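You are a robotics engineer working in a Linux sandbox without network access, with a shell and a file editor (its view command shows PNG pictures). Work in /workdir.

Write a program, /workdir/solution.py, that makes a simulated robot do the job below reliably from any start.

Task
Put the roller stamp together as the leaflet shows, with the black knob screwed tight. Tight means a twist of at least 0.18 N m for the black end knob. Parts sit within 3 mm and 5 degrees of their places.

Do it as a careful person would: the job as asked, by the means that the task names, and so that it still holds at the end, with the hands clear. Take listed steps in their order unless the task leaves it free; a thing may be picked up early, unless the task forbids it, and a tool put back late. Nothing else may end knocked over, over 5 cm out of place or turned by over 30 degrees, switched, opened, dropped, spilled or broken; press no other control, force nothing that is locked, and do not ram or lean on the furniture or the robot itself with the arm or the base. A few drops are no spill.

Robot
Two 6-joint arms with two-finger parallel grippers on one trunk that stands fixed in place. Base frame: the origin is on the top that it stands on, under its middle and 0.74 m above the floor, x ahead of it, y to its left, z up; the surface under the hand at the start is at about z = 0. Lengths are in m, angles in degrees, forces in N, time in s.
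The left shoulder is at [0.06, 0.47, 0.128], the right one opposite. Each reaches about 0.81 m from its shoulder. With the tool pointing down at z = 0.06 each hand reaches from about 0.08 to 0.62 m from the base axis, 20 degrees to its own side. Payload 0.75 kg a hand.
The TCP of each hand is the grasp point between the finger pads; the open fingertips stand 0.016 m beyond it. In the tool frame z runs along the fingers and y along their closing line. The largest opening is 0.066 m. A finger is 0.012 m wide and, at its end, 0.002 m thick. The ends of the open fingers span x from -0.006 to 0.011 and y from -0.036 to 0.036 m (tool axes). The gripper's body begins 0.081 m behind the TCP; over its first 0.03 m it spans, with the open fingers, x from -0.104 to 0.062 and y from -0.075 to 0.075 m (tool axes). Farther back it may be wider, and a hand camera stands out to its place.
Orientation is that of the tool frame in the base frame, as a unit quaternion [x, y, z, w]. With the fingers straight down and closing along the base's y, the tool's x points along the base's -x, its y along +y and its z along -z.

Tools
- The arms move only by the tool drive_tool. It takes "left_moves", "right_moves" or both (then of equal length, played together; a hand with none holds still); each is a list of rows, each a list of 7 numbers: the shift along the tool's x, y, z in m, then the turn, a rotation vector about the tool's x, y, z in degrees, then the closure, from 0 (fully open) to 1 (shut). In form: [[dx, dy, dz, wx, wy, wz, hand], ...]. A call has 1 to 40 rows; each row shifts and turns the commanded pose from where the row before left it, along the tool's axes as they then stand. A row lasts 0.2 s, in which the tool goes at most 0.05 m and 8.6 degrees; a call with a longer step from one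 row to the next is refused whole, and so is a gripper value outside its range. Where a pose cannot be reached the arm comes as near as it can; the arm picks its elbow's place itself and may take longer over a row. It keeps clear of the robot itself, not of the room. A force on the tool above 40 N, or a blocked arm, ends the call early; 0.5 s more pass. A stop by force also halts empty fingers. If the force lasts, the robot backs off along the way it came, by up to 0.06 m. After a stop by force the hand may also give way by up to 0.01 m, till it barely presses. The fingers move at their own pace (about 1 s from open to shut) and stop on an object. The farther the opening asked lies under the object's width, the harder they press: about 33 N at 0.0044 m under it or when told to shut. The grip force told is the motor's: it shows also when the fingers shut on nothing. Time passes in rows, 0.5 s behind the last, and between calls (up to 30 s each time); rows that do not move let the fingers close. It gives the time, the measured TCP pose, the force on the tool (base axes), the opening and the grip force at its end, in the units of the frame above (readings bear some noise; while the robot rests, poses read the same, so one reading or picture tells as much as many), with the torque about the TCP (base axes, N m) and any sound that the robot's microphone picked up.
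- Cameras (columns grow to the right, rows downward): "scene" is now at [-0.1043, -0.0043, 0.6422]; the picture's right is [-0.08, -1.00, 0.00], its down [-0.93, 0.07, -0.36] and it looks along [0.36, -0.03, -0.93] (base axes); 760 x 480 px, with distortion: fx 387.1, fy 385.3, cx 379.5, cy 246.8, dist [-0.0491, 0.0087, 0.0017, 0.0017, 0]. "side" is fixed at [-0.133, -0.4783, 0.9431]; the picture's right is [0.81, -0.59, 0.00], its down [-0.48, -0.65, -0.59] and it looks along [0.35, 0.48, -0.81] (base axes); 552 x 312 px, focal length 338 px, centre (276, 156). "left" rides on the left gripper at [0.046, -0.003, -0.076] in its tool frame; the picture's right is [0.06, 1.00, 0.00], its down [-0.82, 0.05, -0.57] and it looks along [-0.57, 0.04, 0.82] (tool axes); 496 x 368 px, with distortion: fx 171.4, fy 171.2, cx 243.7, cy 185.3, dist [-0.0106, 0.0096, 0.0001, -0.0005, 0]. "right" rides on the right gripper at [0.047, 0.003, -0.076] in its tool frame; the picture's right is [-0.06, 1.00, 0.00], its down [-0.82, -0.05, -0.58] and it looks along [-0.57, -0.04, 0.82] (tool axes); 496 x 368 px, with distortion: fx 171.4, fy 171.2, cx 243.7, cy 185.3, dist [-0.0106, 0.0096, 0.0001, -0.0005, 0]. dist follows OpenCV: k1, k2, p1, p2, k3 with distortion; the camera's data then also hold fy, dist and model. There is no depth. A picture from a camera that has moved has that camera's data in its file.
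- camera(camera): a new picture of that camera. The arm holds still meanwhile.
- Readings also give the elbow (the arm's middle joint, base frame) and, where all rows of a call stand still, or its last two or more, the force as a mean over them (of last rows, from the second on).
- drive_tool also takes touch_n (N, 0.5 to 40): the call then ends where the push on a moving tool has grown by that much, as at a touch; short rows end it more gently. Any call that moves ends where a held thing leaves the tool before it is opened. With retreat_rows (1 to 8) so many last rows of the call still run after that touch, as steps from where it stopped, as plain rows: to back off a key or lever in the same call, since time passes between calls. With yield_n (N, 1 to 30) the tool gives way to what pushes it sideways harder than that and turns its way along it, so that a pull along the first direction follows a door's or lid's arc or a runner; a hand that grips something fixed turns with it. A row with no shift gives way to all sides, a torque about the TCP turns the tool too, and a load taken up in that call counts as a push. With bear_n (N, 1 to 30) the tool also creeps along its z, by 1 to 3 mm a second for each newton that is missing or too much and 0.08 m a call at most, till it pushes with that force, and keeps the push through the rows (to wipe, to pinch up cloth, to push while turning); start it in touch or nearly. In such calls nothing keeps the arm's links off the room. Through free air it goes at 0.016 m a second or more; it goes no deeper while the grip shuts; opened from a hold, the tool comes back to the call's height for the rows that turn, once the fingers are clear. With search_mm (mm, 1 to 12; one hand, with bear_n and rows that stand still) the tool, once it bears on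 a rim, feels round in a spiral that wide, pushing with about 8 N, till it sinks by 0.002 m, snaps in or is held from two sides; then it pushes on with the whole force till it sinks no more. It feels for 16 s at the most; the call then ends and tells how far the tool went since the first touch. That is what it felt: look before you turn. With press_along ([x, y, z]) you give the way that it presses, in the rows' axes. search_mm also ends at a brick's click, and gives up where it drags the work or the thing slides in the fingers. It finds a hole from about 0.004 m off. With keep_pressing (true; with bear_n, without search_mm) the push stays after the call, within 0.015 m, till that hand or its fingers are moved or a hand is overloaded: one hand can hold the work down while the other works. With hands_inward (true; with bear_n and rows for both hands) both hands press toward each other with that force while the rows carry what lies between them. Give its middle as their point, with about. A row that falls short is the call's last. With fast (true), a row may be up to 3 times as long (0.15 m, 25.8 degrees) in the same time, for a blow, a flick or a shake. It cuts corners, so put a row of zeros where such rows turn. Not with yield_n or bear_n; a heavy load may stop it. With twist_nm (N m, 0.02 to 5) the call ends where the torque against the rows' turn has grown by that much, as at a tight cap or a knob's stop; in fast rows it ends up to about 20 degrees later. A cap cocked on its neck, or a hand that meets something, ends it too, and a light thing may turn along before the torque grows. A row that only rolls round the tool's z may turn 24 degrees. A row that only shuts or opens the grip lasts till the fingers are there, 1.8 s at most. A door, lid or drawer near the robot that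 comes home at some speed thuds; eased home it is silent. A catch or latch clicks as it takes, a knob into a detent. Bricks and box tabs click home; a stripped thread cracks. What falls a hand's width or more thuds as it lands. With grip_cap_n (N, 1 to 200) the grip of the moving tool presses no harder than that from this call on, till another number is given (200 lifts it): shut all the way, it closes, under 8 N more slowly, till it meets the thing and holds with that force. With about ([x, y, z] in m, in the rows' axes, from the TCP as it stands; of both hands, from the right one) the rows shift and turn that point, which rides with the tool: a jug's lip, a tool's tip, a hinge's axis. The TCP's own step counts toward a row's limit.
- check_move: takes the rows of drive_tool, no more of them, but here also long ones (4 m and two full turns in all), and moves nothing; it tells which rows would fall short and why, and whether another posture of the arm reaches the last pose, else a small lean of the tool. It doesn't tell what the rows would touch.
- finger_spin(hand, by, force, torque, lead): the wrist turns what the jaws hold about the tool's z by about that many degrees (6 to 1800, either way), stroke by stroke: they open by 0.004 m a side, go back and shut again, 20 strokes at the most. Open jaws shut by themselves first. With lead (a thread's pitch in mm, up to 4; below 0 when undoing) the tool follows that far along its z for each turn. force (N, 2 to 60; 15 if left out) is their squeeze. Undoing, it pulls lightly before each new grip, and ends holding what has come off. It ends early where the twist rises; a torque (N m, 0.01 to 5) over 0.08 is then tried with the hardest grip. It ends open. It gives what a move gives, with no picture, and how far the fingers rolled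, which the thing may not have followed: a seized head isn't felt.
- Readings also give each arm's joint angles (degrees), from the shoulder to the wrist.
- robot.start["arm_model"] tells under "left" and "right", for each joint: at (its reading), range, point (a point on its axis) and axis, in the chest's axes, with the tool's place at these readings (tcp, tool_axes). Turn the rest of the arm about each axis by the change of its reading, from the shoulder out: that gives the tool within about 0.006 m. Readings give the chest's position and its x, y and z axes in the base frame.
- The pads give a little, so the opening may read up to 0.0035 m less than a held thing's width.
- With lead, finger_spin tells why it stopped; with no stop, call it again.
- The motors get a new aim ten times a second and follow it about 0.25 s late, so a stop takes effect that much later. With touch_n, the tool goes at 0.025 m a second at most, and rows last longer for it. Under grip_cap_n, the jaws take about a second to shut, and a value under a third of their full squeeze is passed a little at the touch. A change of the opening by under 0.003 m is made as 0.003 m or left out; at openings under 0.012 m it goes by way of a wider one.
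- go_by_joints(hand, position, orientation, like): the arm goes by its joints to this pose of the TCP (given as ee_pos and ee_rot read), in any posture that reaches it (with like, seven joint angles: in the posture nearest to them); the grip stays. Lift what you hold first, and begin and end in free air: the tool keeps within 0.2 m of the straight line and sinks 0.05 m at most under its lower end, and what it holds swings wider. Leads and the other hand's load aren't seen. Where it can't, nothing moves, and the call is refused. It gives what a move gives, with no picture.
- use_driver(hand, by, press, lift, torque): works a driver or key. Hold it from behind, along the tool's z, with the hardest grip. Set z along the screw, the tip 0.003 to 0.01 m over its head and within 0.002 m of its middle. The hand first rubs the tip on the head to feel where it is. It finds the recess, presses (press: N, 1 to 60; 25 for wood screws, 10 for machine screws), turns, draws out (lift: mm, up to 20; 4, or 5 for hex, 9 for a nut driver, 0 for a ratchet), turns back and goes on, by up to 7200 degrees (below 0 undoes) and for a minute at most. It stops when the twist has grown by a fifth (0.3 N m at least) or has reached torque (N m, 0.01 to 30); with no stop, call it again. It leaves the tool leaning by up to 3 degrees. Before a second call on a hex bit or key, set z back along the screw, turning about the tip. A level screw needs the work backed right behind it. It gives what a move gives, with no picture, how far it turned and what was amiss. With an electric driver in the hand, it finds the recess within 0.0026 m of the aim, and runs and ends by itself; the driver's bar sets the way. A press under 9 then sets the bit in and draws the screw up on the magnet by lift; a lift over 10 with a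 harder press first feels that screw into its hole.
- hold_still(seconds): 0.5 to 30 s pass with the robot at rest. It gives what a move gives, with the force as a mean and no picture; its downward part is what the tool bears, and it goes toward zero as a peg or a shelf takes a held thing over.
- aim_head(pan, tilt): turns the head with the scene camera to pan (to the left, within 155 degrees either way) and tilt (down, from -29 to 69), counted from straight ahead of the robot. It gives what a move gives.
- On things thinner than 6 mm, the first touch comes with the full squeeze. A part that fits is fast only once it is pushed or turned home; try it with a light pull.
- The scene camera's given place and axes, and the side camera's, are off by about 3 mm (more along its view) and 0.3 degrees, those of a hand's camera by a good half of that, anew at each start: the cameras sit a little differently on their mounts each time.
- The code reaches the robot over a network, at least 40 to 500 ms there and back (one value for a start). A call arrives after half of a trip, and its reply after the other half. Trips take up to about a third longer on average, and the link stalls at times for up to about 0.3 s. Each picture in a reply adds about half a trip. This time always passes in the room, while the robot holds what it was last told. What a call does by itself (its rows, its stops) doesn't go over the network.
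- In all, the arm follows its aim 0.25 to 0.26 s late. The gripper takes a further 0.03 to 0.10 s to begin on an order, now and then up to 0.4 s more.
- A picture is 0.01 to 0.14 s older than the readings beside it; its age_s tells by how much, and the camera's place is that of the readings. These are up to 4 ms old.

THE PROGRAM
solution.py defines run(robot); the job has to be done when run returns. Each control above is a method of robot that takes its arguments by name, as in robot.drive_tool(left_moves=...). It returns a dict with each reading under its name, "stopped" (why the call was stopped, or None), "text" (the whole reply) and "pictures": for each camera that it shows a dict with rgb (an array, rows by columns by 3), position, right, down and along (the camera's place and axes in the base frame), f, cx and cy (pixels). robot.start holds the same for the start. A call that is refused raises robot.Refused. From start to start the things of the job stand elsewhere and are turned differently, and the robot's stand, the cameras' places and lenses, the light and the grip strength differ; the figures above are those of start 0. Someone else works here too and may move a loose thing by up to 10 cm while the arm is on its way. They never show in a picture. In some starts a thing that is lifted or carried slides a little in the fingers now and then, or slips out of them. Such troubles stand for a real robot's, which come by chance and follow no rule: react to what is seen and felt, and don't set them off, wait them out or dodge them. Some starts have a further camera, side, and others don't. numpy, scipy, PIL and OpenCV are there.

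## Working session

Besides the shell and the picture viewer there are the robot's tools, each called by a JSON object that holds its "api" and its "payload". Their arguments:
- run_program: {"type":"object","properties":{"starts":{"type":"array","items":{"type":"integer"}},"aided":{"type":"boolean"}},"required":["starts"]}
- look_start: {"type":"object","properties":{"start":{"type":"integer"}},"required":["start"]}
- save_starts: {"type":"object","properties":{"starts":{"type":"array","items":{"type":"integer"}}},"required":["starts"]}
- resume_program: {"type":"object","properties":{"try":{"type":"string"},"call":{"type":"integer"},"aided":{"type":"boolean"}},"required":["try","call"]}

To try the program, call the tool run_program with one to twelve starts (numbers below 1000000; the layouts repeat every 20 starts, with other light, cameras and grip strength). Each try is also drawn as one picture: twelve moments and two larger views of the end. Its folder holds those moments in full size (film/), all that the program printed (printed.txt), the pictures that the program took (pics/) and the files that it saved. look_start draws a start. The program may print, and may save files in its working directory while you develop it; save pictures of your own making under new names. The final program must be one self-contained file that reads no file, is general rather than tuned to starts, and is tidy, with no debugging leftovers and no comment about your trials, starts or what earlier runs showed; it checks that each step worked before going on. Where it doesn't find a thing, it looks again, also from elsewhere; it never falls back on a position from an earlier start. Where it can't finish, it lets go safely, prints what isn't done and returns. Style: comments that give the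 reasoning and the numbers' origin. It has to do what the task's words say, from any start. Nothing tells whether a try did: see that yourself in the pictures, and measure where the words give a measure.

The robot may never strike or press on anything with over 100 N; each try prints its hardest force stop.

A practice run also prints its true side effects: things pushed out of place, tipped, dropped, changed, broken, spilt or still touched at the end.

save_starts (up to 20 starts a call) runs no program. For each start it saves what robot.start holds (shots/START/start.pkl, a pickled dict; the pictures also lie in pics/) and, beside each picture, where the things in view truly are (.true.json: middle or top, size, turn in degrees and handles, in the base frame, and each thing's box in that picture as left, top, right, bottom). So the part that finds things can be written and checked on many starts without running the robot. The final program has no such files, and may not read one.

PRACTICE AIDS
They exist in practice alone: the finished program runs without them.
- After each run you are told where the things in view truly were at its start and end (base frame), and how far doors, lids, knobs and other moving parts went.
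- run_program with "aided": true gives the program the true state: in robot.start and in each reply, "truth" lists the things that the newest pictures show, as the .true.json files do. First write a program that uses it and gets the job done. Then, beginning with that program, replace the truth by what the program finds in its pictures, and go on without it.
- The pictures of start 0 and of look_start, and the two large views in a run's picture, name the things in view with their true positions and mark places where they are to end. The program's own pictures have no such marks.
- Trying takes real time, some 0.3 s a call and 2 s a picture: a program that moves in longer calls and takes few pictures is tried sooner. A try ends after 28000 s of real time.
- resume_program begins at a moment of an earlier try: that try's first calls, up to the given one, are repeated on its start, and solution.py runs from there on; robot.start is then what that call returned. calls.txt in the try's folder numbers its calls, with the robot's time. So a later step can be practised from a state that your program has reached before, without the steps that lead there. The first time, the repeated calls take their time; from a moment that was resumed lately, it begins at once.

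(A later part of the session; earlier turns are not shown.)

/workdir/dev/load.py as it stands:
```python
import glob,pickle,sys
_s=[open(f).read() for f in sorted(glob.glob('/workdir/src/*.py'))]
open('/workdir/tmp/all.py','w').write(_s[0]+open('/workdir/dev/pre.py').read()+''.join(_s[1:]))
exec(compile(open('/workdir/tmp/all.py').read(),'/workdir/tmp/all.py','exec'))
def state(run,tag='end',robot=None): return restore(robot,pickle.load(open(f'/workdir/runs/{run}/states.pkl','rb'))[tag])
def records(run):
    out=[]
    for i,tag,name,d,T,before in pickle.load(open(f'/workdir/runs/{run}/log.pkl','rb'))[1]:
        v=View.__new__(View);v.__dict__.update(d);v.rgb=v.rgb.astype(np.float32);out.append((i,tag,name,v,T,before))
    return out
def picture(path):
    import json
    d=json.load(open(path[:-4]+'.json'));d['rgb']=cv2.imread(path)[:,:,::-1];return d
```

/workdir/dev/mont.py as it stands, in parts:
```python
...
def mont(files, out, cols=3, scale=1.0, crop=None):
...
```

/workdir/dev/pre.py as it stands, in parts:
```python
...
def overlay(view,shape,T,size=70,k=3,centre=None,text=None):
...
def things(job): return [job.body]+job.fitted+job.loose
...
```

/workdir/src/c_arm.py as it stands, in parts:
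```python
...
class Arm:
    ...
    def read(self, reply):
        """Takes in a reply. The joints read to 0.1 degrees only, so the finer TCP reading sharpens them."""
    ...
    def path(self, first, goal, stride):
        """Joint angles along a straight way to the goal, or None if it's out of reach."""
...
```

View /workdir/runs/024_start0/film.png

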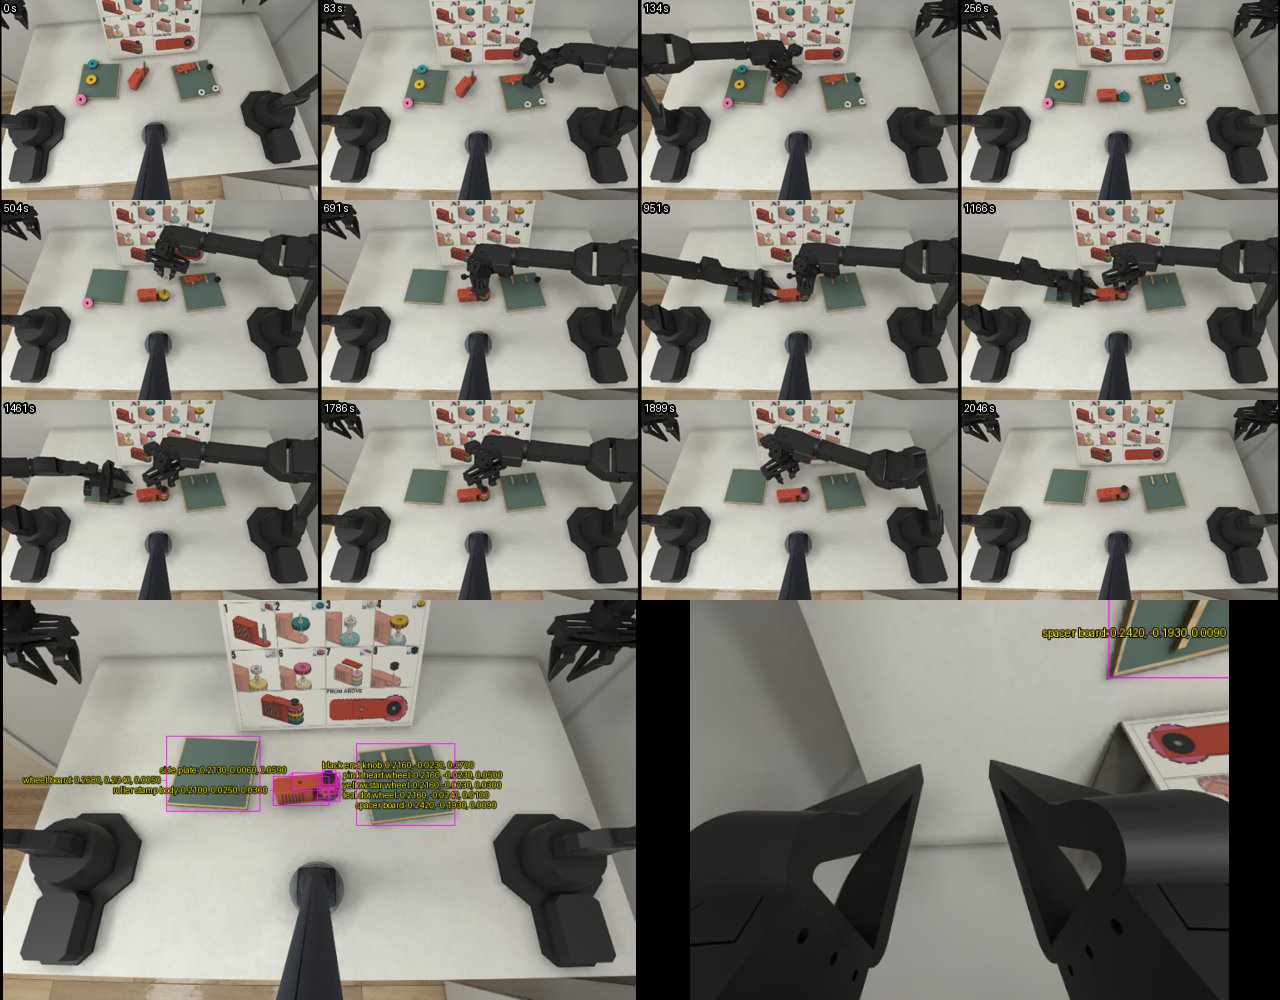

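```bash
cd /workdir && sed -n '270,350p' runs/024_start0/printed.txt | cut -c1-230
```

```text
#### mark step 15 call 510 time 773.8
  [143] body body score 0.46 n 124 at [215.53 -22.49  -0.06] tilt 0.0 | err [ 1.43  1.33 -0.06] true tilt 0 yaw err -2.0 | moved [ 1.35  0.41  0.05 -0.    0.01 -2.16] | [0.57 0.59 0.82 0.2  0.18 0.33]
  [144] body body score 0.42 n 133 at [215.6  -22.49  -0.07] tilt 0.0 | err [ 1.5   1.33 -0.07] true tilt 0 yaw err -2.0 | moved [ 0.07  0.   -0.01 -0.    0.    0.04] | [0.6  0.58 0.81 0.2  0.18 0.35]
  [145] body body score 0.29 n 138 at [215.31 -22.88   0.07] tilt 0.0 | err [1.22 0.94 0.07] true tilt 0 yaw err -2.1 | moved [-0.29 -0.4   0.14  0.01 -0.01 -0.14] | [0.58 0.4  0.74 0.19 0.19 0.35]
  [146] body body score 0.25 n 127 at [215.93 -23.18   0.04] tilt 0.0 | err [1.84 0.64 0.04] true tilt 0 yaw err -1.9 | moved [ 0.62 -0.3  -0.02 -0.    0.    0.2 ] | [0.5  0.31 0.65 0.19 0.2  0.31]
  [147] knob knob score 0.44 n 86 at [212.75 -23.33  77.44] tilt 0.1 | err [-0.25  0.67  1.44] true tilt 0 | moved [-2.57 -0.44  0.11 -0.05 -0.    0.  ]
  [148] knob knob score 0.47 n 86 at [212.51 -23.08  77.47] tilt 0.1 | err [-0.49 -0.08  1.47] true tilt 0 | moved [-0.23  0.25  0.03  0.05  0.05 -0.  ]
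   stroke 120 None [-0.04, 0.27, 0.12] [2.9, 9.4, 5.0] [211.76 -21.58  89.09]
  [149] knob knob score 0.49 n 86 at [211.94 -23.13  77.14] tilt 0.1 | err [-1.06 -0.13  1.14] true tilt 0 | moved [ 0.14 -0.94  0.   -0.06  0.11 -0.03]
   stroke 120 None [-0.15, 0.18, 0.13] [2.9, 7.9, -1.1] [211.4  -22.27  89.01]
  [150] knob knob score 0.47 n 86 at [211.32 -22.51  76.72] tilt 0.2 | err [-0.68  0.49  1.72] true tilt 0 | moved [-0.09 -0.69 -0.09 -0.02  0.19 -0.01]
   stroke 119 None [0.18, -0.04, 0.15] [-2.9, -7.9, 1.1] [211.89 -21.3   88.59]
  [151] knob knob score 0.45 n 86 at [213.54 -22.65  77.22] tilt 0.0 | err [-0.46  0.35  1.22] true tilt 0 | moved [ 1.65 -1.11  0.83  0.   -0.03 -0.01]
   stroke 119 None [0.15, -0.11, 0.18] [-2.7, -6.1, -0.2] [213.5  -21.74  87.79]
  [152] knob knob score 0.48 n 86 at [213.34 -21.81  76.93] tilt 0.1 | err [-0.66  0.19  1.93] true tilt 0 | moved [-0.15 -0.38  0.04 -0.04  0.11 -0.01]
   stroke 120 None [0.05, -0.16, 0.15] [0.1, 2.5, 0.4] [212.02 -20.37  90.48]
  [153] knob knob score 0.47 n 86 at [212.17 -21.98  76.54] tilt 0.1 | err [-0.83  0.02  1.54] true tilt 0 | moved [ 0.18 -0.67 -0.06 -0.04  0.12 -0.01]
   stroke 119 None [-0.03, -0.08, 0.14] [0.6, 1.7, -1.2] [212.88 -21.18  91.37]
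  [154] knob knob score 0.44 n 86 at [212.7  -21.76  76.08] tilt 0.2 | err [-1.3   0.24  2.08] true tilt 0 | moved [-0.15 -0.95 -0.13 -0.03  0.16 -0.02]
   stroke 120 None [0.29, -0.07, 0.09] [-1.6, -8.8, 0.6] [212.32 -20.17  87.92]
  [155] knob knob score 0.45 n 86 at [212.24 -21.54  75.6 ] tilt 0.1 | err [-0.76  0.46  1.6 ] true tilt 0 | moved [-0.04 -1.02 -0.15 -0.03  0.1  -0.01]
   stroke 119 None [0.05, -0.02, 0.11] [0.8, 4.7, 0.3] [213.02 -20.47  88.87]
  [156] knob knob score 0.45 n 86 at [212.58 -21.42  74.88] tilt 0.2 | err [-1.42  0.58  1.88] true tilt 0 | moved [-0.39 -1.17 -0.39 -0.02  0.16 -0.02]
   stroke 120 None [0.14, -0.04, 0.15] [3.9, 7.0, -2.0] [211.36 -20.84  86.93]
  [157] knob knob score 0.46 n 86 at [211.33 -21.87  74.74] tilt 0.1 | err [-0.67  0.13  1.74] true tilt 0 | moved [-0.07 -0.97  0.2  -0.01  0.07 -0.01]
   stroke 119 None [-0.05, 0.23, 0.08] [0.1, 1.6, 1.4] [212.86 -20.32  88.74]
  [158] knob knob score 0.44 n 86 at [212.57 -21.74  74.49] tilt 0.1 | err [-1.43  0.26  1.49] true tilt 0 | moved [-0.33 -1.51  0.08 -0.02  0.05 -0.01]
   stroke 120 None [0.11, 0.09, 0.13] [-0.1, -4.0, -0.2] [212.45 -19.9   86.68]
  [159] knob knob score 0.46 n 86 at [211.99 -21.48  74.  ] tilt 0.1 | err [-1.01  0.52  2.  ] true tilt 0 | moved [-0.43 -1.33 -0.15 -0.04  0.1  -0.  ]
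   stroke 120 None [-0.04, 0.2, 0.15] [3.1, 9.8, -0.3] [209.07 -20.18  88.11]
  [160] knob knob score 0.43 n 86 at [209.77 -22.28  73.67] tilt 0.1 | err [-1.23  0.72  1.67] true tilt 0 | moved [ 0.66 -0.95  0.   -0.03  0.1  -0.02]
   stroke 120 None [-0.05, 0.25, 0.06] [0.8, 3.6, 4.8] [210.45 -21.67  86.86]
  [161] knob knob score 0.43 n 76 at [210.47 -22.1   73.27] tilt 0.1 | err [-0.53 -0.1   1.27] true tilt 0 | moved [ 0.02 -1.05 -0.06 -0.1   0.11 -0.  ]
   stroke 119 None [-0.03, -0.03, 0.11] [-0.7, -7.6, -0.6] [211.05 -21.59  85.24]
  [162] knob knob score 0.43 n 86 at [210.8  -21.5   72.98] tilt 0.1 | err [-1.2   0.5   1.98] true tilt 0 | moved [-0.25 -1.48  0.04  0.01  0.06 -0.01]
   stroke 119 None [0.17, 0.01, 0.12] [0.7, 4.4, 1.0] [209.29 -20.02  83.19]
  [163] knob knob score 0.42 n 86 at [209.42 -22.2   72.51] tilt 0.1 | err [-0.58  0.8   1.51] true tilt 0 | moved [ 0.14 -1.41 -0.14 -0.01  0.05 -0.01]
   stroke 120 None [0.17, 0.02, 0.11] [1.0, 6.9, 0.3] [208.11 -21.19  84.89]
  [164] knob knob score 0.43 n 86 at [209.41 -22.21  72.2 ] tilt 0.0 | err [-0.59  0.79  1.2 ] true tilt 0 | moved [ 1.26 -1.33  0.02 -0.03  0.   -0.01]
   stroke 119 None [0.07, 0.09, 0.13] [-0.8, -6.4, -0.1] [213.14 -21.18  83.51]
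  [165] knob knob score 0.42 n 86 at [212.96 -21.12  71.96] tilt 0.0 | err [-1.04 -0.12  1.96] true tilt 0 | moved [-0.16 -2.09  0.08  0.01 -0.01 -0.  ]
   stroke 120 None [-0.04, 0.17, 0.1] [1.0, 2.3, 1.9] [213.16 -20.78  83.07]
  [166] knob knob score 0.41 n 86 at [212.8  -21.13  71.86] tilt 0.1 | err [-1.2  -0.13  1.86] true tilt 0 | moved [-0.34 -1.44  0.23 -0.02 -0.07 -0.01]
   stroke 30 stopped in row 3 (right hand): the torque grew by the amount asked; the commanded pose is now the measured one [-0.28, 0.03, -0.3] [1.7, 5.9, 3.7] [212.54 -20.56  83.79]
   tight: friction 0.11 [0.21 0.18 0.17 0.18 0.09 0.07 0.08 0.15 0.21 0.25 0.26 0.29] [-0.08, -0.01, -0.15]
  [167] body body score 0.56 n 57 at [215.76 -20.44   0.18] tilt 0.0 | err [2.49 0.45 0.18] true tilt 0 yaw err 1.4 | moved [0.45 2.45 0.11 0.01 0.04 2.46] | [1.95 0.72 0.97 0.2  0.19 1.15]
  [168] body body score 0.56 n 57 at [216.06 -20.37   0.13] tilt 0.1 | err [2.79 0.52 0.13] true tilt 0 yaw err 1.5 | moved [ 0.3   0.07 -0.04 -0.    0.01  0.19] | [1.53 0.65 0.93 0.2  0.19 0.9 ]
  [169] seated side plate score 0.29 n 138 at [212.84   8.06  57.68] tilt 0.6 | err [ 0.84  1.06 -1.32] true tilt 0 yaw err -0.2 | moved [-0.51 -0.03 -1.96  0.62  0.04 -1.76]
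  [170] seated knob score 0.09 n 86 at [215.79 -20.43  69.18] tilt 0.2 | err [ 1.79  0.57 -0.82] true tilt 0 | moved [-0.33 -0.05 -0.95 -0.18  0.11 -0.  ]
Mishap: the knob isn't tight on the side plate.
   find body 1.0 (array([219.27, -16.67]), np.float64(-84.00000000000003))
#### mark step 16 call 694 time 1105.6
  [171] body body score 0.52 n 124 at [217.31 -18.53   0.13] tilt 0.0 | err [4.04 2.35 0.13] true tilt 0 yaw err -0.2 | moved [-1.9  -3.24  0.13  0.01 -0.01 -1.5 ] | [0.57 0.61 0.83 0.2  0.18 0.32]
  [172] body body score 0.47 n 133 at [217.15 -18.54   0.03] tilt 0.0 | err [3.87 2.35 0.03] true tilt 0 yaw err -0.3 | moved [-0.17 -0.   -0.1  -0.01  0.   -0.1 ] | [0.58 0.6  0.82 0.2  0.18 0.33]
  [173] body body score 0.35 n 125 at [217.33 -19.2    0.35] tilt 0.0 | err [4.05 1.69 0.35] true tilt 0 yaw err -0.3 | moved [ 0.19 -0.66  0.32  0.   -0.03  0.02] | [0.75 0.4  0.69 0.19 0.19 0.46]
  [174] body body score 0.33 n 140 at [218.41 -20.2    0.01] tilt 0.0 | err [5.13 0.68 0.01] true tilt 0 yaw err 0.5 | moved [ 1.08 -1.   -0.33  0.01  0.03  0.8 ] | [0.42 0.37 0.6  0.19 0.2  0.26]
  [175] knob knob score 0.39 n 80 at [213.34 -20.22  71.8 ] tilt 0.0 | err [-0.66 -0.22  1.8 ] true tilt 0 | moved [-5.07 -0.02  0.03 -0.02 -0.04  0.  ]
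  [176] knob knob score 0.43 n 86 at [213.19 -19.96  71.7 ] tilt 0.0 | err [-0.81  0.04  1.7 ] true tilt 0 | moved [-0.14  0.26 -0.1   0.01  0.03 -0.02]
   stroke 6 stopped in row 3 (right hand): the torque grew by the amount asked; the commanded pose is now the measured one [0.14, -0.03, -0.49] [-1.2, -1.5, -0.2] [211.7  -19.53  83.92]
   tight: friction 0.10 [0.34 0.35 0.41] [0.0, 0.1, -0.19]
  [177] body body score 0.58 n 58 at [217.51 -18.67   0.14] tilt 0.0 | err [2.42 0.15 0.14] true tilt 0 yaw err 1.1 | moved [-0.9   1.53  0.13 -0.    0.06  1.57] | [2.07 0.73 0.97 0.2  0.19 1.22]
  [178] body body score 0.59 n 58 at [217.66 -18.63   0.12] tilt 0.1 | err [2.57 0.19 0.12] true tilt 0 yaw err 1.2 | moved [ 0.15  0.03 -0.02  0.    0.    0.1 ] | [1.59 0.65 0.93 0.2  0.19 0.94]
  [179] seated side plate score 0.29 n 138 at [213.83   9.76  57.12] tilt 0.7 | err [ 1.83  0.76 -1.88] true tilt 0 yaw err 0.2 | moved [-0.8  -0.03 -2.51  0.68  0.19 -1.97]
  [180] seated knob score 0.07 n 86 at [217.69 -18.6   69.98] tilt 0.2 | err [ 2.69  1.4  -0.02] true tilt 0 | moved [-0.04  0.04 -0.14  0.14  0.02  0.  ]
Mishap: the knob isn't tight on the side plate.
   find body 1.0 (array([220.77, -15.17]), np.float64(-84.00000000000003))
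#### mark step 17 call 761 time 1204.6
  [181] body body score 0.52 n 129 at [218.42 -16.86   0.14] tilt 0.0 | err [3.33 1.97 0.14] true tilt 0 yaw err -0.7 | moved [-1.67 -2.94  0.14  0.   -0.02 -1.42] | [0.54 0.6  0.79 0.2  0.18 0.31]
  [182] body body score 0.48 n 134 at [218.32 -16.88   0.12] tilt 0.0 | err [3.23 1.94 0.12] true tilt 0 yaw err -0.8 | moved [-0.1  -0.03 -0.02 -0.    0.   -0.06] | [0.59 0.59 0.79 0.2  0.18 0.34]
  [183] body body score 0.37 n 138 at [218.82 -17.79   0.21] tilt 0.1 | err [3.72 1.03 0.21] true tilt 0 yaw err -0.5 | moved [ 0.5  -0.91  0.1   0.03 -0.04  0.32] | [0.53 0.43 0.71 0.19 0.19 0.33]
  [184] body body score 0.30 n 135 at [219.48 -18.41   0.03] tilt 0.0 | err [4.38 0.41 0.03] true tilt 0 yaw err 0.0 | moved [ 0.66 -0.62 -0.19 -0.02  0.04  0.53] | [0.48 0.34 0.6  0.19 0.2  0.29]
  [185] knob knob score 0.40 n 86 at [213.26 -18.87  71.69] tilt 0.0 | err [-0.74  0.13  1.69] true tilt 0 | moved [-6.21 -0.45 -0.    0.01  0.01 -0.01]
  [186] knob knob score 0.41 n 86 at [213.04 -18.86  71.76] tilt 0.0 | err [-0.96  0.14  1.76] true tilt 0 | moved [-0.23  0.01  0.07  0.04  0.02 -0.03]
   stroke 15 stopped in row 3 (right hand): the torque grew by the amount asked; the commanded pose is now the measured one [0.13, 0.01, -0.36] [-0.6, -3.4, -0.6] [209.73 -19.16  82.9 ]
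   tight: friction 0.09 [0.42 0.42] [0.1, 0.14, -0.11]
  [187] body body score 0.43 n 64 at [217.5  -17.31   0.19] tilt 0.0 | err [2.59 0.43 0.19] true tilt 0 yaw err 1.5 | moved [-1.97  1.1   0.16  0.01  0.03  2.5 ] | [2.03 0.72 0.97 0.2  0.2  1.21]
  [188] body body score 0.43 n 64 at [217.7  -17.24   0.16] tilt 0.0 | err [2.79 0.5  0.16] true tilt 0 yaw err 1.7 | moved [ 0.2   0.07 -0.03 -0.    0.    0.12] | [1.56 0.64 0.94 0.2  0.2  0.93]
  [189] seated side plate score 0.29 n 138 at [213.12  11.11  56.83] tilt 0.6 | err [ 1.12  1.11 -2.17] true tilt 0 yaw err -0.4 | moved [-0.79  0.01 -2.84  0.5   0.32 -2.01]
  [190] seated knob score 0.08 n 86 at [217.54 -17.22  69.02] tilt 0.2 | err [ 2.54  1.78 -0.98] true tilt 0 | moved [-0.19  0.03 -1.14  0.14 -0.11 -0.  ]
Mishap: the knob isn't tight on the side plate.
   find body 1.0 (array([219.27, -13.67]), np.float64(-84.00000000000003))
```

```bash
cd /workdir && sed -n '142,180p;243,283p;339,392p' runs/024_start17/printed.txt | cut -c1-230; sed -n '255,303p' runs/024_start4/printed.txt | cut -c1-230
```

```text
#### mark step 7 call 230 time 350.3
   find body 1.16 (array([213. , -60.5]), np.float64(-90.00000000000001))
   find second spacer []
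   find pink wheel [(0.96, [131.0, 199.0])]
   find side plate [(0.88, [224.0, -230.0])]
   find knob [(0.67, [293.0, -358.0]), (0.52, [278.0, -340.0]), (0.49, [95.0, 365.0])]
   find second spacer []
   find second spacer [(0.43, [288.0, -349.0])]
   find second spacer [(0.45, [285.0, -347.0])]
  [66] first second spacer score 0.04 n 96 at [ 285.98 -347.77   13.83] tilt 1.9 | err [  73.98 -112.77    0.83] true tilt 0
   find second spacer []
   find second spacer [(0.64, [347.0, -109.0]), (0.54, [347.0, -160.0]), (0.54, [347.0, -134.0])]
   find second spacer [(0.42, [360.0, -125.0])]
  [67] first second spacer score 0.37 n 66 at [ 359.5  -123.31   13.76] tilt 87.0 | err [146.5  -66.31  -6.24] true tilt 0
  [68] second second spacer score 0.29 n 224 at [ 359.43 -121.46   12.44] tilt 87.0 | err [146.43 -64.46  -7.56] true tilt 0
Looking for something in the way: the right hand finds no room near [ 0.35 -0.12  0.02].
   find side plate [(0.88, [221.0, -224.0])]
  [69] first side plate score 0.47 n 168 at [ 219.29 -222.82   19.89] tilt 2.4 | err [-0.71  1.18 -0.11] true tilt 0 yaw err 0.2
  [70] second side plate score 0.51 n 253 at [ 220.12 -223.52   19.38] tilt 1.4 | err [ 0.12  0.48 -0.62] true tilt 0 yaw err -0.1
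   grip: cost 0.11 tilt 1 open 0.044800000000000006 in hand 0
  [71] approach side plate score 0.51 n 425 at [ 219.21 -223.54   19.45] tilt 0.6 | err [-0.79  0.46 -0.55] true tilt 0 yaw err 0.2 | moved [-0.91 -0.03  0.06  0.68  0.45  0.38] | 0.56
  [72] approach side plate score 0.55 n 488 at [ 219.48 -223.71   19.18] tilt 0.6 | err [-0.52  0.29 -0.82] true tilt 0 yaw err 0.2 | moved [ 0.27 -0.17 -0.26 -0.07  0.49 -0.02] | 0.54
  [73] approach side plate score 0.52 n 525 at [ 219.85 -223.23   19.17] tilt 0.6 | err [-0.15 -0.23 -0.83] true tilt 0 yaw err 0.3 | moved [ 0.37  0.48 -0.02  0.31  0.22  0.05] | 0.48
   closed: width 30.7 force 33.0
  [74] held  score 0.44 n 175 at [ 3.14 -0.04 13.99] tilt 179.4 | moved [ 0.14 -0.04 -0.81 -0.37  0.51  0.13]
  [75] held  score 0.48 n 175 at [ 2.9  -0.06 14.06] tilt 178.8 | moved [-0.24 -0.02  0.07 -0.31  0.45  0.01]
#### mark step 8 call 275 time 429.8
   find second spacer []
  [76] first second spacer score 0.16 n 101 at [ 361.24 -122.11   14.98] tilt 19.6 | err [148.24 -65.11  -5.02] true tilt 0
   find body 1.16 (array([213. , -60.5]), np.float64(-90.00000000000001))
   find second spacer [(1.09, [216.0, -235.0])]
   find pink wheel [(0.95, [132.0, 199.0])]
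   find side plate [(0.91, [201.0, -289.0])]
   find knob [(0.67, [293.0, -358.0]), (0.52, [281.0, -338.0]), (0.49, [95.0, 365.0])]
   find second spacer [(1.09, [216.0, -235.0])]
   find second spacer [(1.4, [213.0, -229.0])]
  [77] first second spacer score 0.64 n 93 at [ 213.5  -231.75   12.95] tilt 5.9 | err [-0.5   0.25 -0.05] true tilt 0
  [78] second second spacer score 0.53 n 210 at [ 212.68 -232.32   13.57] tilt 0.6 | err [-1.32 -0.32  0.57] true tilt 0
  [79] neighbour side plate score 0.54 n 188 at [ 197.94 -283.5    16.45] tilt 5.5 | err [-1.06  0.5   0.45] true tilt 5 yaw err -0.3
#### mark step 12 call 415 time 612.8
   find side plate [(0.95, [194.0, -289.0])]
  [120] first side plate score 0.62 n 193 at [ 193.61 -287.88   11.44] tilt 0.4 | err [-0.39  1.12 -0.56] true tilt 0 yaw err -0.5
  [121] second side plate score 0.54 n 361 at [ 192.6  -288.02   11.39] tilt 1.3 | err [-1.4   0.98 -0.61] true tilt 0 yaw err -0.4
   grip: cost 0.91 tilt 1 open 0.044800000000000006 in hand 0
  [122] approach side plate score 0.56 n 536 at [ 193.06 -288.25   11.16] tilt 0.6 | err [-0.94  0.75 -0.84] true tilt 0 yaw err -0.4 | moved [ 0.46 -0.23 -0.24  0.72 -0.29  0.06] | 0.56
  [123] approach side plate score 0.53 n 519 at [ 193.16 -288.57   11.38] tilt 0.0 | err [-0.84  0.43 -0.62] true tilt 0 yaw err -0.4 | moved [ 0.11 -0.33  0.22  0.55  0.19 -0.03] | 0.52
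  [124] approach side plate score 0.53 n 525 at [ 193.33 -288.37   11.36] tilt 0.4 | err [-0.67  0.63 -0.64] true tilt 0 yaw err -0.4 | moved [ 0.17  0.2  -0.02 -0.13  0.34 -0.02] | 0.53
   closed: width 30.7 force 33.3
  [125] held  score 0.45 n 175 at [ 2.87 -0.05 14.35] tilt 179.3 | moved [-0.13 -0.05 -0.45 -0.25  0.64  0.19]
#### mark put side plate 13 call 435 time 642.7
Mishap: the right hand was stopped: stopped in row 11 (right hand): the held thing left the tool; the commanded pose is now the measured one.
   find body 1.15 (array([213., -59.]), np.float64(-90.00000000000001))
   find side plate [(0.68, [264.0, -77.0])]
   find knob [(0.67, [296.0, -358.0]), (0.53, [281.0, -340.0]), (0.49, [23.0, 365.0])]
#### mark step 14 call 444 time 659.5
   find side plate [(0.89, [266.0, -76.0])]
  [126] first side plate score 0.53 n 188 at [268.75 -74.77   2.42] tilt 2.5 | err [ 0.75 -0.77 -0.58] true tilt 0 yaw err -0.3
  [127] second side plate score 0.50 n 257 at [267.97 -73.84   1.97] tilt 0.1 | err [-0.03  0.16 -1.03] true tilt 0 yaw err 0.5
Looking for something in the way: the right hand finds no room near [ 0.27 -0.07  0.01].
   find knob [(0.56, [294.0, -358.0]), (0.51, [296.0, -335.0])]
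  [128] first knob score 0.18 n 86 at [ 294.49 -359.75   13.64] tilt 176.6 | err [  6.49 -13.75  -3.36] true tilt 0
   find body 1.15 (array([213., -59.]), np.float64(-90.00000000000001))
   find side plate [(0.68, [261.0, -79.0])]
   find knob [(0.67, [296.0, -358.0]), (0.53, [281.0, -340.0]), (0.49, [95.0, 365.0])]
   find knob [(0.67, [296.0, -358.0]), (0.53, [281.0, -340.0])]
   find knob [(0.82, [291.0, -350.0])]
  [129] first knob score 0.36 n 86 at [ 288.33 -348.46   18.4 ] tilt 8.6 | err [ 0.33 -2.46  1.4 ] true tilt 0
  [130] second knob score 0.36 n 172 at [ 287.15 -346.78   18.07] tilt 0.8 | err [-0.85 -0.78  1.07] true tilt 0
   grip: cost 0.26 tilt 1 open 0.0388 in hand 0
  [131] approach knob score 0.35 n 258 at [ 287.35 -346.87   17.9 ] tilt 1.7 | err [-0.65 -0.87  0.9 ] true tilt 0 | moved [ 0.2  -0.08 -0.17  0.73  1.04 -0.4 ] | 0.35
  [132] approach knob score 0.35 n 258 at [ 287.55 -346.79   18.22] tilt 1.5 | err [-0.45 -0.79  1.22] true tilt 0 | moved [ 0.2   0.08  0.31 -0.08 -0.34 -0.27] | 0.34
  [133] approach knob score 0.29 n 258 at [ 287.48 -346.75   18.02] tilt 1.7 | err [-0.52 -0.75  1.02] true tilt 0 | moved [-0.07  0.04 -0.2   0.15  0.35 -0.36] | 0.2
   closed: width 24.5 force 33.5
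  [134] held  score 0.38 n 86 at [ 2.02  0.05 11.31] tilt 178.4 | moved [-0.98  0.05 -0.39 -0.58 -1.54 -0.  ]
  [135] held  score 0.33 n 86 at [ 2.29 -0.01 10.71] tilt 178.7 | moved [ 0.27 -0.06 -0.6  -0.48  0.78  0.01]
#### mark step 15 call 489 time 732.9
   find side plate [(0.89, [266.0, -74.0])]
  [136] first side plate score 0.59 n 138 at [268.23 -75.15   1.91] tilt 2.1 | err [ 0.23 -1.15 -1.09] true tilt 0 yaw err 0.2
  [137] second side plate score 0.51 n 264 at [268.12 -73.9    2.15] tilt 0.8 | err [ 0.12  0.1  -0.85] true tilt 0 yaw err 0.1
Looking for something in the way: the right hand finds no room near [ 0.27 -0.07  0.01].
#### mark step 27 call 543 time 816.5
   find side plate [(0.88, [267.0, -73.0])]
  [160] first side plate score 0.59 n 138 at [268.27 -74.89   2.1 ] tilt 0.6 | err [ 0.27 -0.89 -0.9 ] true tilt 0 yaw err 0.1
  [161] second side plate score 0.56 n 267 at [269.   -74.96   2.02] tilt 0.9 | err [ 1.   -0.96 -0.98] true tilt 0 yaw err -0.4
   grip: cost 3.80 tilt 16 open 0.0388 in hand 15
  [162] approach side plate score 0.50 n 441 at [268.15 -74.59   2.24] tilt 0.2 | err [ 0.15 -0.59 -0.76] true tilt 0 yaw err 0.1 | moved [-0.86  0.36  0.22  0.9  -0.6   0.5 ] | 0.52
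  [163] approach side plate score 0.49 n 477 at [267.95 -74.89   2.09] tilt 0.6 | err [-0.05 -0.89 -0.91] true tilt 0 yaw err 0.1 | moved [-0.2  -0.29 -0.15  0.1  -0.55 -0.  ] | 0.54
  [164] approach side plate score 0.51 n 525 at [267.58 -74.73   1.91] tilt 0.9 | err [-0.42 -0.73 -1.09] true tilt 0 yaw err -0.1 | moved [-0.36  0.16 -0.17  0.58  0.3  -0.21] | 0.51
   closed: width 30.7 force 32.9
  [165] held  score 0.54 n 175 at [ 3.04 -0.03 16.31] tilt 165.9 | moved [ 0.04 -0.03  0.61 -0.17 -0.87  0.05]
#### mark put side plate 28 call 571 time 853.5
  [166] held  score 0.51 n 175 at [ 2.35 -0.04 18.61] tilt 165.4 | moved [-0.69 -0.01  2.3   0.31  0.47  0.1 ]
  [167] body body score 0.69 n 50 at [210.16 -56.53  -0.08] tilt 0.0 | err [ 1.98 -1.54 -0.08] true tilt 0 yaw err 0.9 | moved [-4.04  1.66 -0.08  0.   -0.   -1.78] | [0.66 0.69 0.95 0.2  0.2  0.29]
  [168] body body score 0.70 n 48 at [210.13 -56.57  -0.09] tilt 0.0 | err [ 1.95 -1.58 -0.09] true tilt 0 yaw err 0.9 | moved [-0.03 -0.04 -0.02  0.    0.   -0.01] | [0.64 0.67 0.93 0.2  0.2  0.29]
Mishap: the right hand was stopped: stopped in row 1 (right hand): the held thing left the tool; the commanded pose is now the measured one.
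  [169] body body score 0.55 n 46 at [209.77 -56.59  -0.15] tilt 0.0 | err [ 1.59 -1.59 -0.15] true tilt 0 yaw err 1.1 | moved [-0.37 -0.02 -0.06 -0.01  0.    0.14] | [0.53 1.89 0.83 0.2  0.2  0.38]
  [170] seated side plate score 0.11 n 175 at [208.99 -28.09  60.75] tilt 0.3 | err [-43.01 -12.09 -17.25] true tilt 0 yaw err -0.5 | moved [-0.75 -0.11  1.41  0.33 -0.02  1.45]
  [171] body body score 0.58 n 75 at [209.14 -56.57   0.07] tilt 0.0 | err [ 0.96 -1.58  0.07] true tilt 0 yaw err 0.0 | moved [-0.63  0.01  0.22  0.01 -0.01 -1.03] | [1.3  0.31 0.86 0.2  0.19 0.74]
  [172] body body score 0.59 n 72 at [209.23 -56.57   0.08] tilt 0.0 | err [ 1.05 -1.58  0.08] true tilt 0 yaw err 0.1 | moved [ 0.09  0.    0.   -0.    0.    0.05] | [1.28 0.31 0.86 0.2  0.19 0.73]
  [173] seated side plate score 0.19 n 97 at [209.82 -28.09  59.93] tilt 0.1 | err [-42.18 -12.09 -18.07] true tilt 0 yaw err -3.1 | moved [ 0.14 -0.11  0.35 -0.03 -0.04 -0.15]
Mishap: the side plate isn't in its place.
   find body 1.17 (array([211.5, -60.5]), np.float64(-90.00000000000001))
   find side plate [(0.97, [281.0, -26.0])]
   find knob [(0.6, [228.0, -292.0]), (0.49, [95.0, 365.0]), (0.48, [23.0, 365.0])]
#### mark step 29 call 591 time 888.2
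   find side plate [(0.92, [287.0, -26.0])]
  [174] first side plate score 0.58 n 195 at [288.33 -24.14   2.41] tilt 3.0 | err [ 36.33  -8.14 -75.59] true tilt 0 yaw err -10.1
  [175] second side plate score 0.55 n 272 at [287.11 -23.92   1.76] tilt 0.2 | err [ 35.11  -7.92 -76.24] true tilt 0 yaw err -9.6
   grip: cost 1.01 tilt 0 open 0.044800000000000006 in hand 0
  [176] approach side plate score 0.51 n 466 at [288.17 -24.18   1.29] tilt 0.1 | err [ 36.17  -8.18 -76.71] true tilt 0 yaw err -10.0 | moved [ 1.06 -0.26 -0.46  0.3   0.13 -0.37] | 0.52
  [177] approach side plate score 0.48 n 503 at [288.27 -24.05   1.46] tilt 0.4 | err [ 36.27  -8.05 -76.54] true tilt 0 yaw err -10.1 | moved [ 0.1   0.13  0.17 -0.21 -0.46 -0.17] | 0.5
  [178] approach side plate score 0.51 n 525 at [288.4  -24.38   2.28] tilt 1.2 | err [ 36.4   -8.38 -75.72] true tilt 0 yaw err -10.1 | moved [ 0.13 -0.34  0.82 -1.12  0.17  0.09] | 0.5
   closed: width 30.7 force 32.8
  [179] held  score 0.55 n 195 at [ 2.13  0.01 15.17] tilt 178.7 | moved [-0.87  0.01  0.37  0.4  -1.19  0.37]
#### mark put side plate 30 call 616 time 925.0
Mishap: the right hand was stopped: stopped in row 12 (right hand): the held thing left the tool; the commanded pose is now the measured one.
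   find body 1.14 (array([210. , -60.5]), np.float64(-90.00000000000001))
   find side plate [(0.94, [299.0, -7.0])]
   find knob [(0.59, [228.0, -292.0]), (0.49, [95.0, 365.0]), (0.48, [23.0, 365.0])]
#### mark step 31 call 625 time 939.6
   find side plate [(0.89, [306.0, -7.0])]
  [180] first side plate score 0.54 n 138 at [306.9   -3.77   2.2 ] tilt 0.4 | err [ 0.9  -1.77 -0.8 ] true tilt 0 yaw err -0.5
  [181] second side plate score 0.53 n 244 at [306.45  -3.69   2.15] tilt 0.2 | err [ 0.45 -1.69 -0.85] true tilt 0 yaw err -0.6
   grip: cost 0.86 tilt 0 open 0.044800000000000006 in hand 0
  [182] approach side plate score 0.48 n 439 at [306.76  -3.11   2.38] tilt 0.4 | err [ 0.76 -1.11 -0.62] true tilt 0 yaw err -0.6 | moved [ 0.31  0.57  0.23 -0.23 -0.37  0.04] | 0.42
  [183] approach side plate score 0.47 n 455 at [306.74  -3.45   2.27] tilt 0.5 | err [ 0.74 -1.45 -0.73] true tilt 0 yaw err -0.6 | moved [-0.02 -0.34 -0.11  0.65 -0.24 -0.03] | 0.49
  [184] approach side plate score 0.46 n 525 at [306.8   -3.28   2.2 ] tilt 0.7 | err [ 0.8  -1.28 -0.8 ] true tilt 0 yaw err -0.8 | moved [ 0.06  0.17 -0.07  0.04 -0.24 -0.16] | 0.45
   closed: width 30.7 force 32.7
  [185] held  score 0.44 n 195 at [ 2.2   0.01 14.52] tilt 178.9 | moved [-0.8   0.01 -0.28  0.41 -1.    0.04]
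#### mark put side plate 32 call 643 time 968.1
  [186] held  score 0.51 n 175 at [ 2.08 -0.01 16.42] tilt 179.8 | moved [-0.12 -0.02  1.9  -0.31  1.17  0.19]
  [187] body body score 0.50 n 85 at [209.23 -56.93  -0.23] tilt 0.0 | err [ 1.05 -1.94 -0.23] true tilt 0 yaw err 0.2 | moved [ 1.3   2.78 -0.22 -0.02  0.    0.97] | [0.5  0.25 0.62 0.19 0.19 0.27]
  [188] body body score 0.50 n 85 at [209.25 -56.93  -0.22] tilt 0.0 | err [ 1.07 -1.94 -0.22] true tilt 0 yaw err 0.2 | moved [ 0.02 -0.    0.    0.   -0.    0.01] | [0.49 0.24 0.62 0.18 0.19 0.27]
  [189] held  score 0.52 n 175 at [ 1.99 -0.1  16.83] tilt 179.5 | moved [-0.09 -0.09  0.41 -0.5  -0.41 -0.21]
#### mark step 13 call 456 time 719.5
   find knob [(0.71, [356.0, -298.0])]
  [137] first knob score 0.43 n 97 at [ 354.6  -297.21   15.87] tilt 88.8 | err [-0.4   3.79  3.87] true tilt 90
  [138] second knob score 0.44 n 189 at [ 355.11 -298.08   14.37] tilt 90.1 | err [0.11 2.92 2.37] true tilt 90
   grip: cost 3.42 tilt 15 open 0.0388 in hand 75
  [139] approach knob score 0.44 n 284 at [ 355.15 -297.56   14.82] tilt 89.0 | err [0.15 3.44 2.82] true tilt 90 | moved [ 0.04  0.51  0.45 -2.29 -0.47 -0.01] | 0.46
  [140] approach knob score 0.48 n 280 at [ 355.36 -297.71   15.1 ] tilt 88.8 | err [0.36 3.29 3.1 ] true tilt 90 | moved [ 0.22 -0.15  0.28 -1.46  0.22 -0.37] | 0.46
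  [141] approach knob score 0.47 n 275 at [ 356.31 -297.73   16.17] tilt 89.8 | err [1.31 3.27 4.17] true tilt 90 | moved [ 0.95 -0.02  1.07 -0.91  1.35 -0.94] | 0.44
   closed: width 24.7 force 28.5
  [142] held  score 0.48 n 88 at [-0.63  0.08  9.52] tilt 104.2 | moved [-0.83  0.08 -0.03 -0.19 -0.76 -0.33]
#### mark put knob 14 call 478 time 755.3
  [143] held  score 0.48 n 86 at [-0.53  0.1   9.4 ] tilt 104.7 | moved [ 0.1   0.02 -0.12 -0.1   0.43 -0.11]
#### mark step 15 call 486 time 769.3
   find knob [(0.55, [263.0, -229.0])]
  [144] first knob score 0.20 n 95 at [ 260.31 -227.31   13.46] tilt 87.7 | err [ 4.31 -1.31 -3.54] true tilt 0
   find body 1.0 (array([216.27, -42.17]), np.float64(-84.00000000000003))
   find knob [(0.68, [254.0, -224.0]), (0.48, [89.0, -364.0]), (0.42, [32.0, -364.0])]
   find knob [(0.68, [254.0, -224.0]), (0.48, [89.0, -364.0]), (0.42, [32.0, -364.0])]
   find knob [(0.68, [258.0, -226.0])]
  [145] first knob score 0.43 n 86 at [ 255.44 -225.12   19.01] tilt 2.3 | err [-0.56  0.88  2.01] true tilt 0
  [146] second knob score 0.36 n 172 at [ 255.24 -223.38   17.34] tilt 5.4 | err [-0.76  2.62  0.34] true tilt 0
   grip: cost 0.35 tilt 5 open 0.0388 in hand 0
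  [147] approach knob score 0.28 n 258 at [ 255.3  -223.71   17.29] tilt 4.9 | err [-0.7   2.29  0.29] true tilt 0 | moved [ 0.05 -0.33 -0.04 -0.69  0.24  0.19] | 0.11
Mishap: the knob is no longer where it was.
   find body 1.01 (array([216.27, -42.17]), np.float64(-84.00000000000003))
   find knob [(0.68, [254.0, -224.0]), (0.48, [89.0, -364.0]), (0.42, [32.0, -364.0])]
#### mark step 16 call 507 time 812.6
   find knob [(0.78, [258.0, -226.0])]
  [148] first knob score 0.42 n 74 at [ 255.26 -224.81   24.73] tilt 174.5 | err [-0.74  1.19  7.73] true tilt 0
  [149] second knob score 0.25 n 160 at [ 255.64 -224.1    23.6 ] tilt 171.7 | err [-0.36  1.9   6.6 ] true tilt 0
   grip: cost 5.47 tilt 44 open 0.0388 in hand 128
  [150] approach knob score 0.22 n 254 at [ 255.55 -223.84   22.65] tilt 171.9 | err [-0.45  2.16  5.65] true tilt 0 | moved [-0.09  0.27 -0.94  0.23  0.69 -0.05] | 0.2
  [151] approach knob score 0.20 n 274 at [ 256.14 -223.47   23.11] tilt 176.1 | err [0.14 2.53 6.11] true tilt 0 | moved [ 0.59  0.36  0.45 -3.17  2.77  1.82] | 0.21
  [152] approach knob score 0.28 n 283 at [ 257.42 -222.83   24.29] tilt 179.1 | err [1.42 3.17 7.29] true tilt 0 | moved [ 1.28  0.64  1.18 -3.71  2.81  0.5 ] | 0.24
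   closed: width 25.0 force 27.9
  [153] held  score 0.24 n 83 at [0.74 0.05 7.2 ] tilt 59.2 | moved [ 0.04  0.05  0.17 -0.79  6.74  0.56]
#### mark put knob 17 call 525 time 843.0
  [154] held  score 0.23 n 83 at [0.7  0.05 7.43] tilt 60.1 | moved [-0.04  0.01  0.23 -0.42  0.8   0.34]
#### mark step 18 call 531 time 852.6
   find knob [(0.61, [275.0, -218.0])]
  [155] first knob score 0.35 n 86 at [ 273.43 -216.27   18.61] tilt 0.5 | err [0.43 2.73 1.61] true tilt 0
  [156] second knob score 0.37 n 172 at [ 273.13 -216.92   17.44] tilt 0.6 | err [0.13 2.08 0.44] true tilt 0
   grip: cost 0.32 tilt 1 open 0.0388 in hand 0
  [157] approach knob score 0.41 n 258 at [ 272.84 -217.1    17.89] tilt 0.5 | err [-0.16  1.9   0.89] true tilt 0 | moved [-0.29 -0.18  0.44 -1.02 -0.36 -0.57] | 0.47
  [158] approach knob score 0.46 n 258 at [ 272.58 -217.42   18.88] tilt 0.5 | err [-0.42  1.58  1.88] true tilt 0 | moved [-0.26 -0.32  1.   -0.02  0.09 -0.76] | 0.45
  [159] approach knob score 0.46 n 258 at [ 272.59 -217.63   18.94] tilt 1.1 | err [-0.41  1.37  1.94] true tilt 0 | moved [ 0.02 -0.21  0.06 -0.53 -0.28 -0.18] | 0.47
   closed: width 25.0 force 28.1
  [160] held  score 0.44 n 86 at [ 3.37 -0.03 11.8 ] tilt 179.6 | moved [ 0.37 -0.03  0.1  -0.24  0.26  0.03]
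#### mark put knob 19 call 551 time 881.6
```

```bash
cd /workdir && for s in 0 4 17; do echo "=== $s"; grep -E "held|closed|mark put" runs/024_start$s/printed.txt | awk '/mark put/{printf "\n%s %s: ",$4,$5;next} /held/{match($0,/at \[[^]]*\]/);printf "%s ",substr($0,RSTART+3,RLENGTH-3)} /closed/{printf "\n   closed %s ",$3}' | tr -s ' ' | cut -c1-260; done; ls runs/024_start0
```

```text
=== 0

 closed 36.0 [-58.45 -0.01 51.52] [-58.35 -0. 51.55] 
 closed 44.4 [ 3.48 0.04 13.14] 
teal wheel: [ 3.47 0.06 13.6 ] [ 3.35 0.1 13.56] [ 3.31 0.1 13.61] [ 3.33 0.09 13.57] [ 3.28 0.11 13.61] [ 3.3 0.06 13.62] 
 closed 26.4 [ 3.35 -0.02 13.26] 
first spacer: [ 3.26 -0.05 13.45] [ 3.23 -0.06 13.55] [ 3.29 -0.02 13.49] [ 3.35 -0.04 13.3 ] [ 3.35 -0. 13.35] 
 closed 42.9 [ 1.73 0.09 12.09] 
yellow wheel: [ 1.64 0.13 12.56] [ 1.67 0.15 12.42] [ 1.62 0.17 12.4 ] [ 1.71 0.16 12.33] [ 1.78 0.16 12.27] [ 2.07 0.14 12.09] [ 2.06 0.15 12.08] [ 2.04 0.15 12.1 ] [ 2.54 0.06 14.42] 
 closed 26.7 [ 3.39 -0.02 14.89] 
second spacer: [ 3.22 -0.07 15.31] [ 3.28 -0.03 15.25] [ 3.28 -0.03 15.22] [ 3.32 -0.03 15.11] [ 3.34 -0.04 15.09] [ 3.29 -0.02 15.27] 
 closed 43.2 [ 3.21 0.06 12.38] 
pink wheel: [ 3.38 0.04 12.51] [ 3.36 0.02 12.49] [ 3.37 0.05 12.41] [ 3.31 0.05 12.46] [ 3.26 0.09 12.65] 
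 closed 30.7 [ 2.54 -0.08 14.68] 
side plate: [ 1.85 -0.03 15.15] [ 1.69 -0.14 15.49] [ 1.86 -0.09 15.38] [ 1.87 -0.07 15.38] [ 0.78 -0.35 14.71] 
 closed 24.9 [ 4.2 -0.12 12.92] 
knob 14: [ 4.08 -0.12 13.15] [ 4.1 -0.03 13.16] [ 3.99 -0.01 13.33] [ 4.07 -0.01 13.33] 
=== 4

 closed 36.0 [64.32 -0.52 49.8 ] [63.91 -0.72 50.29] 
 closed 43.0 [ 3.95 0.02 12.23] 
teal wheel: [ 4.09 0.03 12.57] [ 4.01 0.03 12.52] [ 3.92 0.04 12.49] [ 4.01 0.02 12.38] [ 4.07 -0.01 12.38] 
 closed 26.4 [ 3.69 -0.04 15.4 ] 
first spacer: [ 3.58 -0.04 15.68] [ 3.55 -0.05 15.79] [ 3.51 -0.07 15.85] [ 3.52 -0.05 15.86] [ 3.68 -0.01 15.5 ] [ 3.64 -0.01 15.59] [ 3.66 -0.08 15.46] [ 3.39 -0.06 15.26] [ 3.11 -0.12 15.71] 
 closed 44.4 [ 3.08 0.07 12.17] 
yellow wheel: [ 3.18 0.11 12.4 ] [ 3.17 0.12 12.27] [ 3.19 0.12 12.16] [ 3.19 0.12 12.2 ] [ 3.2 0.12 12.16] [ 3.21 0.12 12.16] [ 3.2 0.13 12.2 ] [ 3.2 0.13 12.15] [ 3.17 0.13 12.28] 
 closed 26.9 [ 2.29 -0.02 14.89] 
second spacer: [ 2.03 -0.1 15.47] [ 2.07 -0.06 15.43] [ 2.1 -0.06 15.37] [ 2.1 -0.06 15.37] [ 2.13 -0.06 15.22] [ 1.94 -0.11 15.25] [ 2.02 -0.11 15.02] [ 2. -0.12 15.09] 
 closed 44.4 [ 3.52 0.08 13.12] 
pink wheel: [ 3.42 0.1 13.4 ] [ 3.42 0.12 13.35] [ 3.43 0.1 13.35] [ 3.45 0.11 13.29] [ 3.44 0.09 13.23] [ 3.42 0.1 13.27] [ 3.45 0.1 13.26] 
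 closed 31.0 [ 3.2 -0.03 15.76] 
side plate: [ 3.09 0.04 16.17] [ 2.63 -0.12 16.56] [ 2.57 -0.13 16.6 ] [ 2.57 -0.1 16.48] [ 2.6 -0.13 16.43] 
 closed 24.7 [-0.63 0.08 9.52] 
knob 14: [-0.53 0.1 9.4 ] 
 closed 25.0 [0.74 0.05 7.2 ] 
knob 17: [0.7 0.05 7.43] 
 closed 25.0 [ 3.37 -0.03 11.8 ] 
knob 19: [ 3.46 -0.07 11.79] [ 3.44 -0.06 11.83] [ 3.45 -0.03 11.93] 
=== 17

 closed 36.0 [64.62 0.29 50.56] [65.33 0.19 49.77] 
 closed 43.5 [ 2.93 -0.02 11.7 ] 
teal wheel: [ 3.05 0.02 11.94] [ 2.93 0.04 11.92] [ 2.93 0.05 11.92] [ 2.92 0.05 11.9 ] [ 2.92 0.06 11.88] [ 2.95 0.05 11.87] 
 closed 25.7 [ 2.82 0. 13.5 ] 
first spacer: [ 2.72 -0.03 13.91] [ 2.79 0. 13.81] [ 2.83 0.02 13.74] [ 2.82 -0.03 13.76] [ 2.88 -0.02 13.58] 
 closed 43.2 [ 3.33 -0.04 12.56] 
yellow wheel: [ 3.47 0.02 12.73] [ 3.43 0.05 12.67] [ 3.39 0.03 12.78] [ 3.4 0.04 12.71] [ 3.45 0.03 12.62] [ 3.46 0.02 12.56] 
 closed 30.7 [ 3.14 -0.04 13.99] [ 2.9 -0.06 14.06] 
 closed 26.7 [ 3.76 0.04 13.43] 
second spacer: [ 3.77 -0.03 13.28] [ 3.79 0. 13.32] [ 3.84 -0.01 13.21] [ 3.85 -0.02 13.16] [ 3.8 -0.01 13.22] [ 3.82 0.01 13.24] [ 3.74 0.03 13.34] 
 closed 44.2 [ 2.34 -0.04 11.09] 
pink wheel: [ 2.44 0.04 11. ] [ 2.43 0.03 10.93] [ 2.49 0.01 10.77] [ 2.52 -0.01 10.74] [ 2.46 0. 10.82] [ 2.48 0.01 10.77] [ 2.44 0.01 10.86] 
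 closed 30.7 [ 2.87 -0.05 14.35] 
side plate: 
 closed 24.5 [ 2.02 0.05 11.31] [ 2.29 -0.01 10.71] 
 closed 30.7 [ 3.04 -0.03 16.31] 
side plate: [ 2.35 -0.04 18.61] 
 closed 30.7 [ 2.13 0.01 15.17] 
side plate: 
 closed 30.7 [ 2.2 0.01 14.52] 
side plate: [ 2.08 -0.01 16.42] [ 1.99 -0.1 16.83] [ 2.29 -0.07 16.63] [ 2.14 -0.07 16.85] [ 2.39 -0.34 15.12] 
 closed 24.3 [ 4.03 -0.03 12.31] 
knob 34: [ 3.64 -0.07 13.11] [ 3.37 -0.02 13.59] [ 3.54 0.05 13.42] 
calls.txt
film
film.png
fits0.jpg
fits1.jpg
fits10.jpg
fits2.jpg
fits3.jpg
fits4.jpg
fits5.jpg
fits6.jpg
fits7.jpg
fits8.jpg
fits9.jpg
log.pkl
pics
printed.txt
solution.py
states.pkl
```

```bash
cd /workdir && cat > dev/ov.py <<'E'
exec(open('/workdir/dev/load.py').read())
# usage: ov.py RUN idx...  -> full views with overlay
R={r[0]:r for r in records(sys.argv[1])};job=state(sys.argv[1]);T_={t.name:t for t in things(job)}
ims=[]
for a in sys.argv[2:]:
    full=a.endswith('f');i,tag,name,v,T,before=R[int(a.rstrip('f'))]
    sh=T_.get(name) or job.plate
    ims.append(overlay(v,sh,T,*((250,0.9) if full else (45,5)),centre=(248,184) if full else None,text=f'{i} {tag} {name}'))
sys.path.insert(0,'/workdir/dev');from mont import mont
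mont(ims,'/workdir/tmp/a.png',min(4,len(ims)))
E
python dev/ov.py 024_start0 170f 170 169 260 && cp tmp/a.png tmp/b.png && python dev/ov.py 024_start4 144 145 146 147 148 149 150 152
```

```text
(no output)
```

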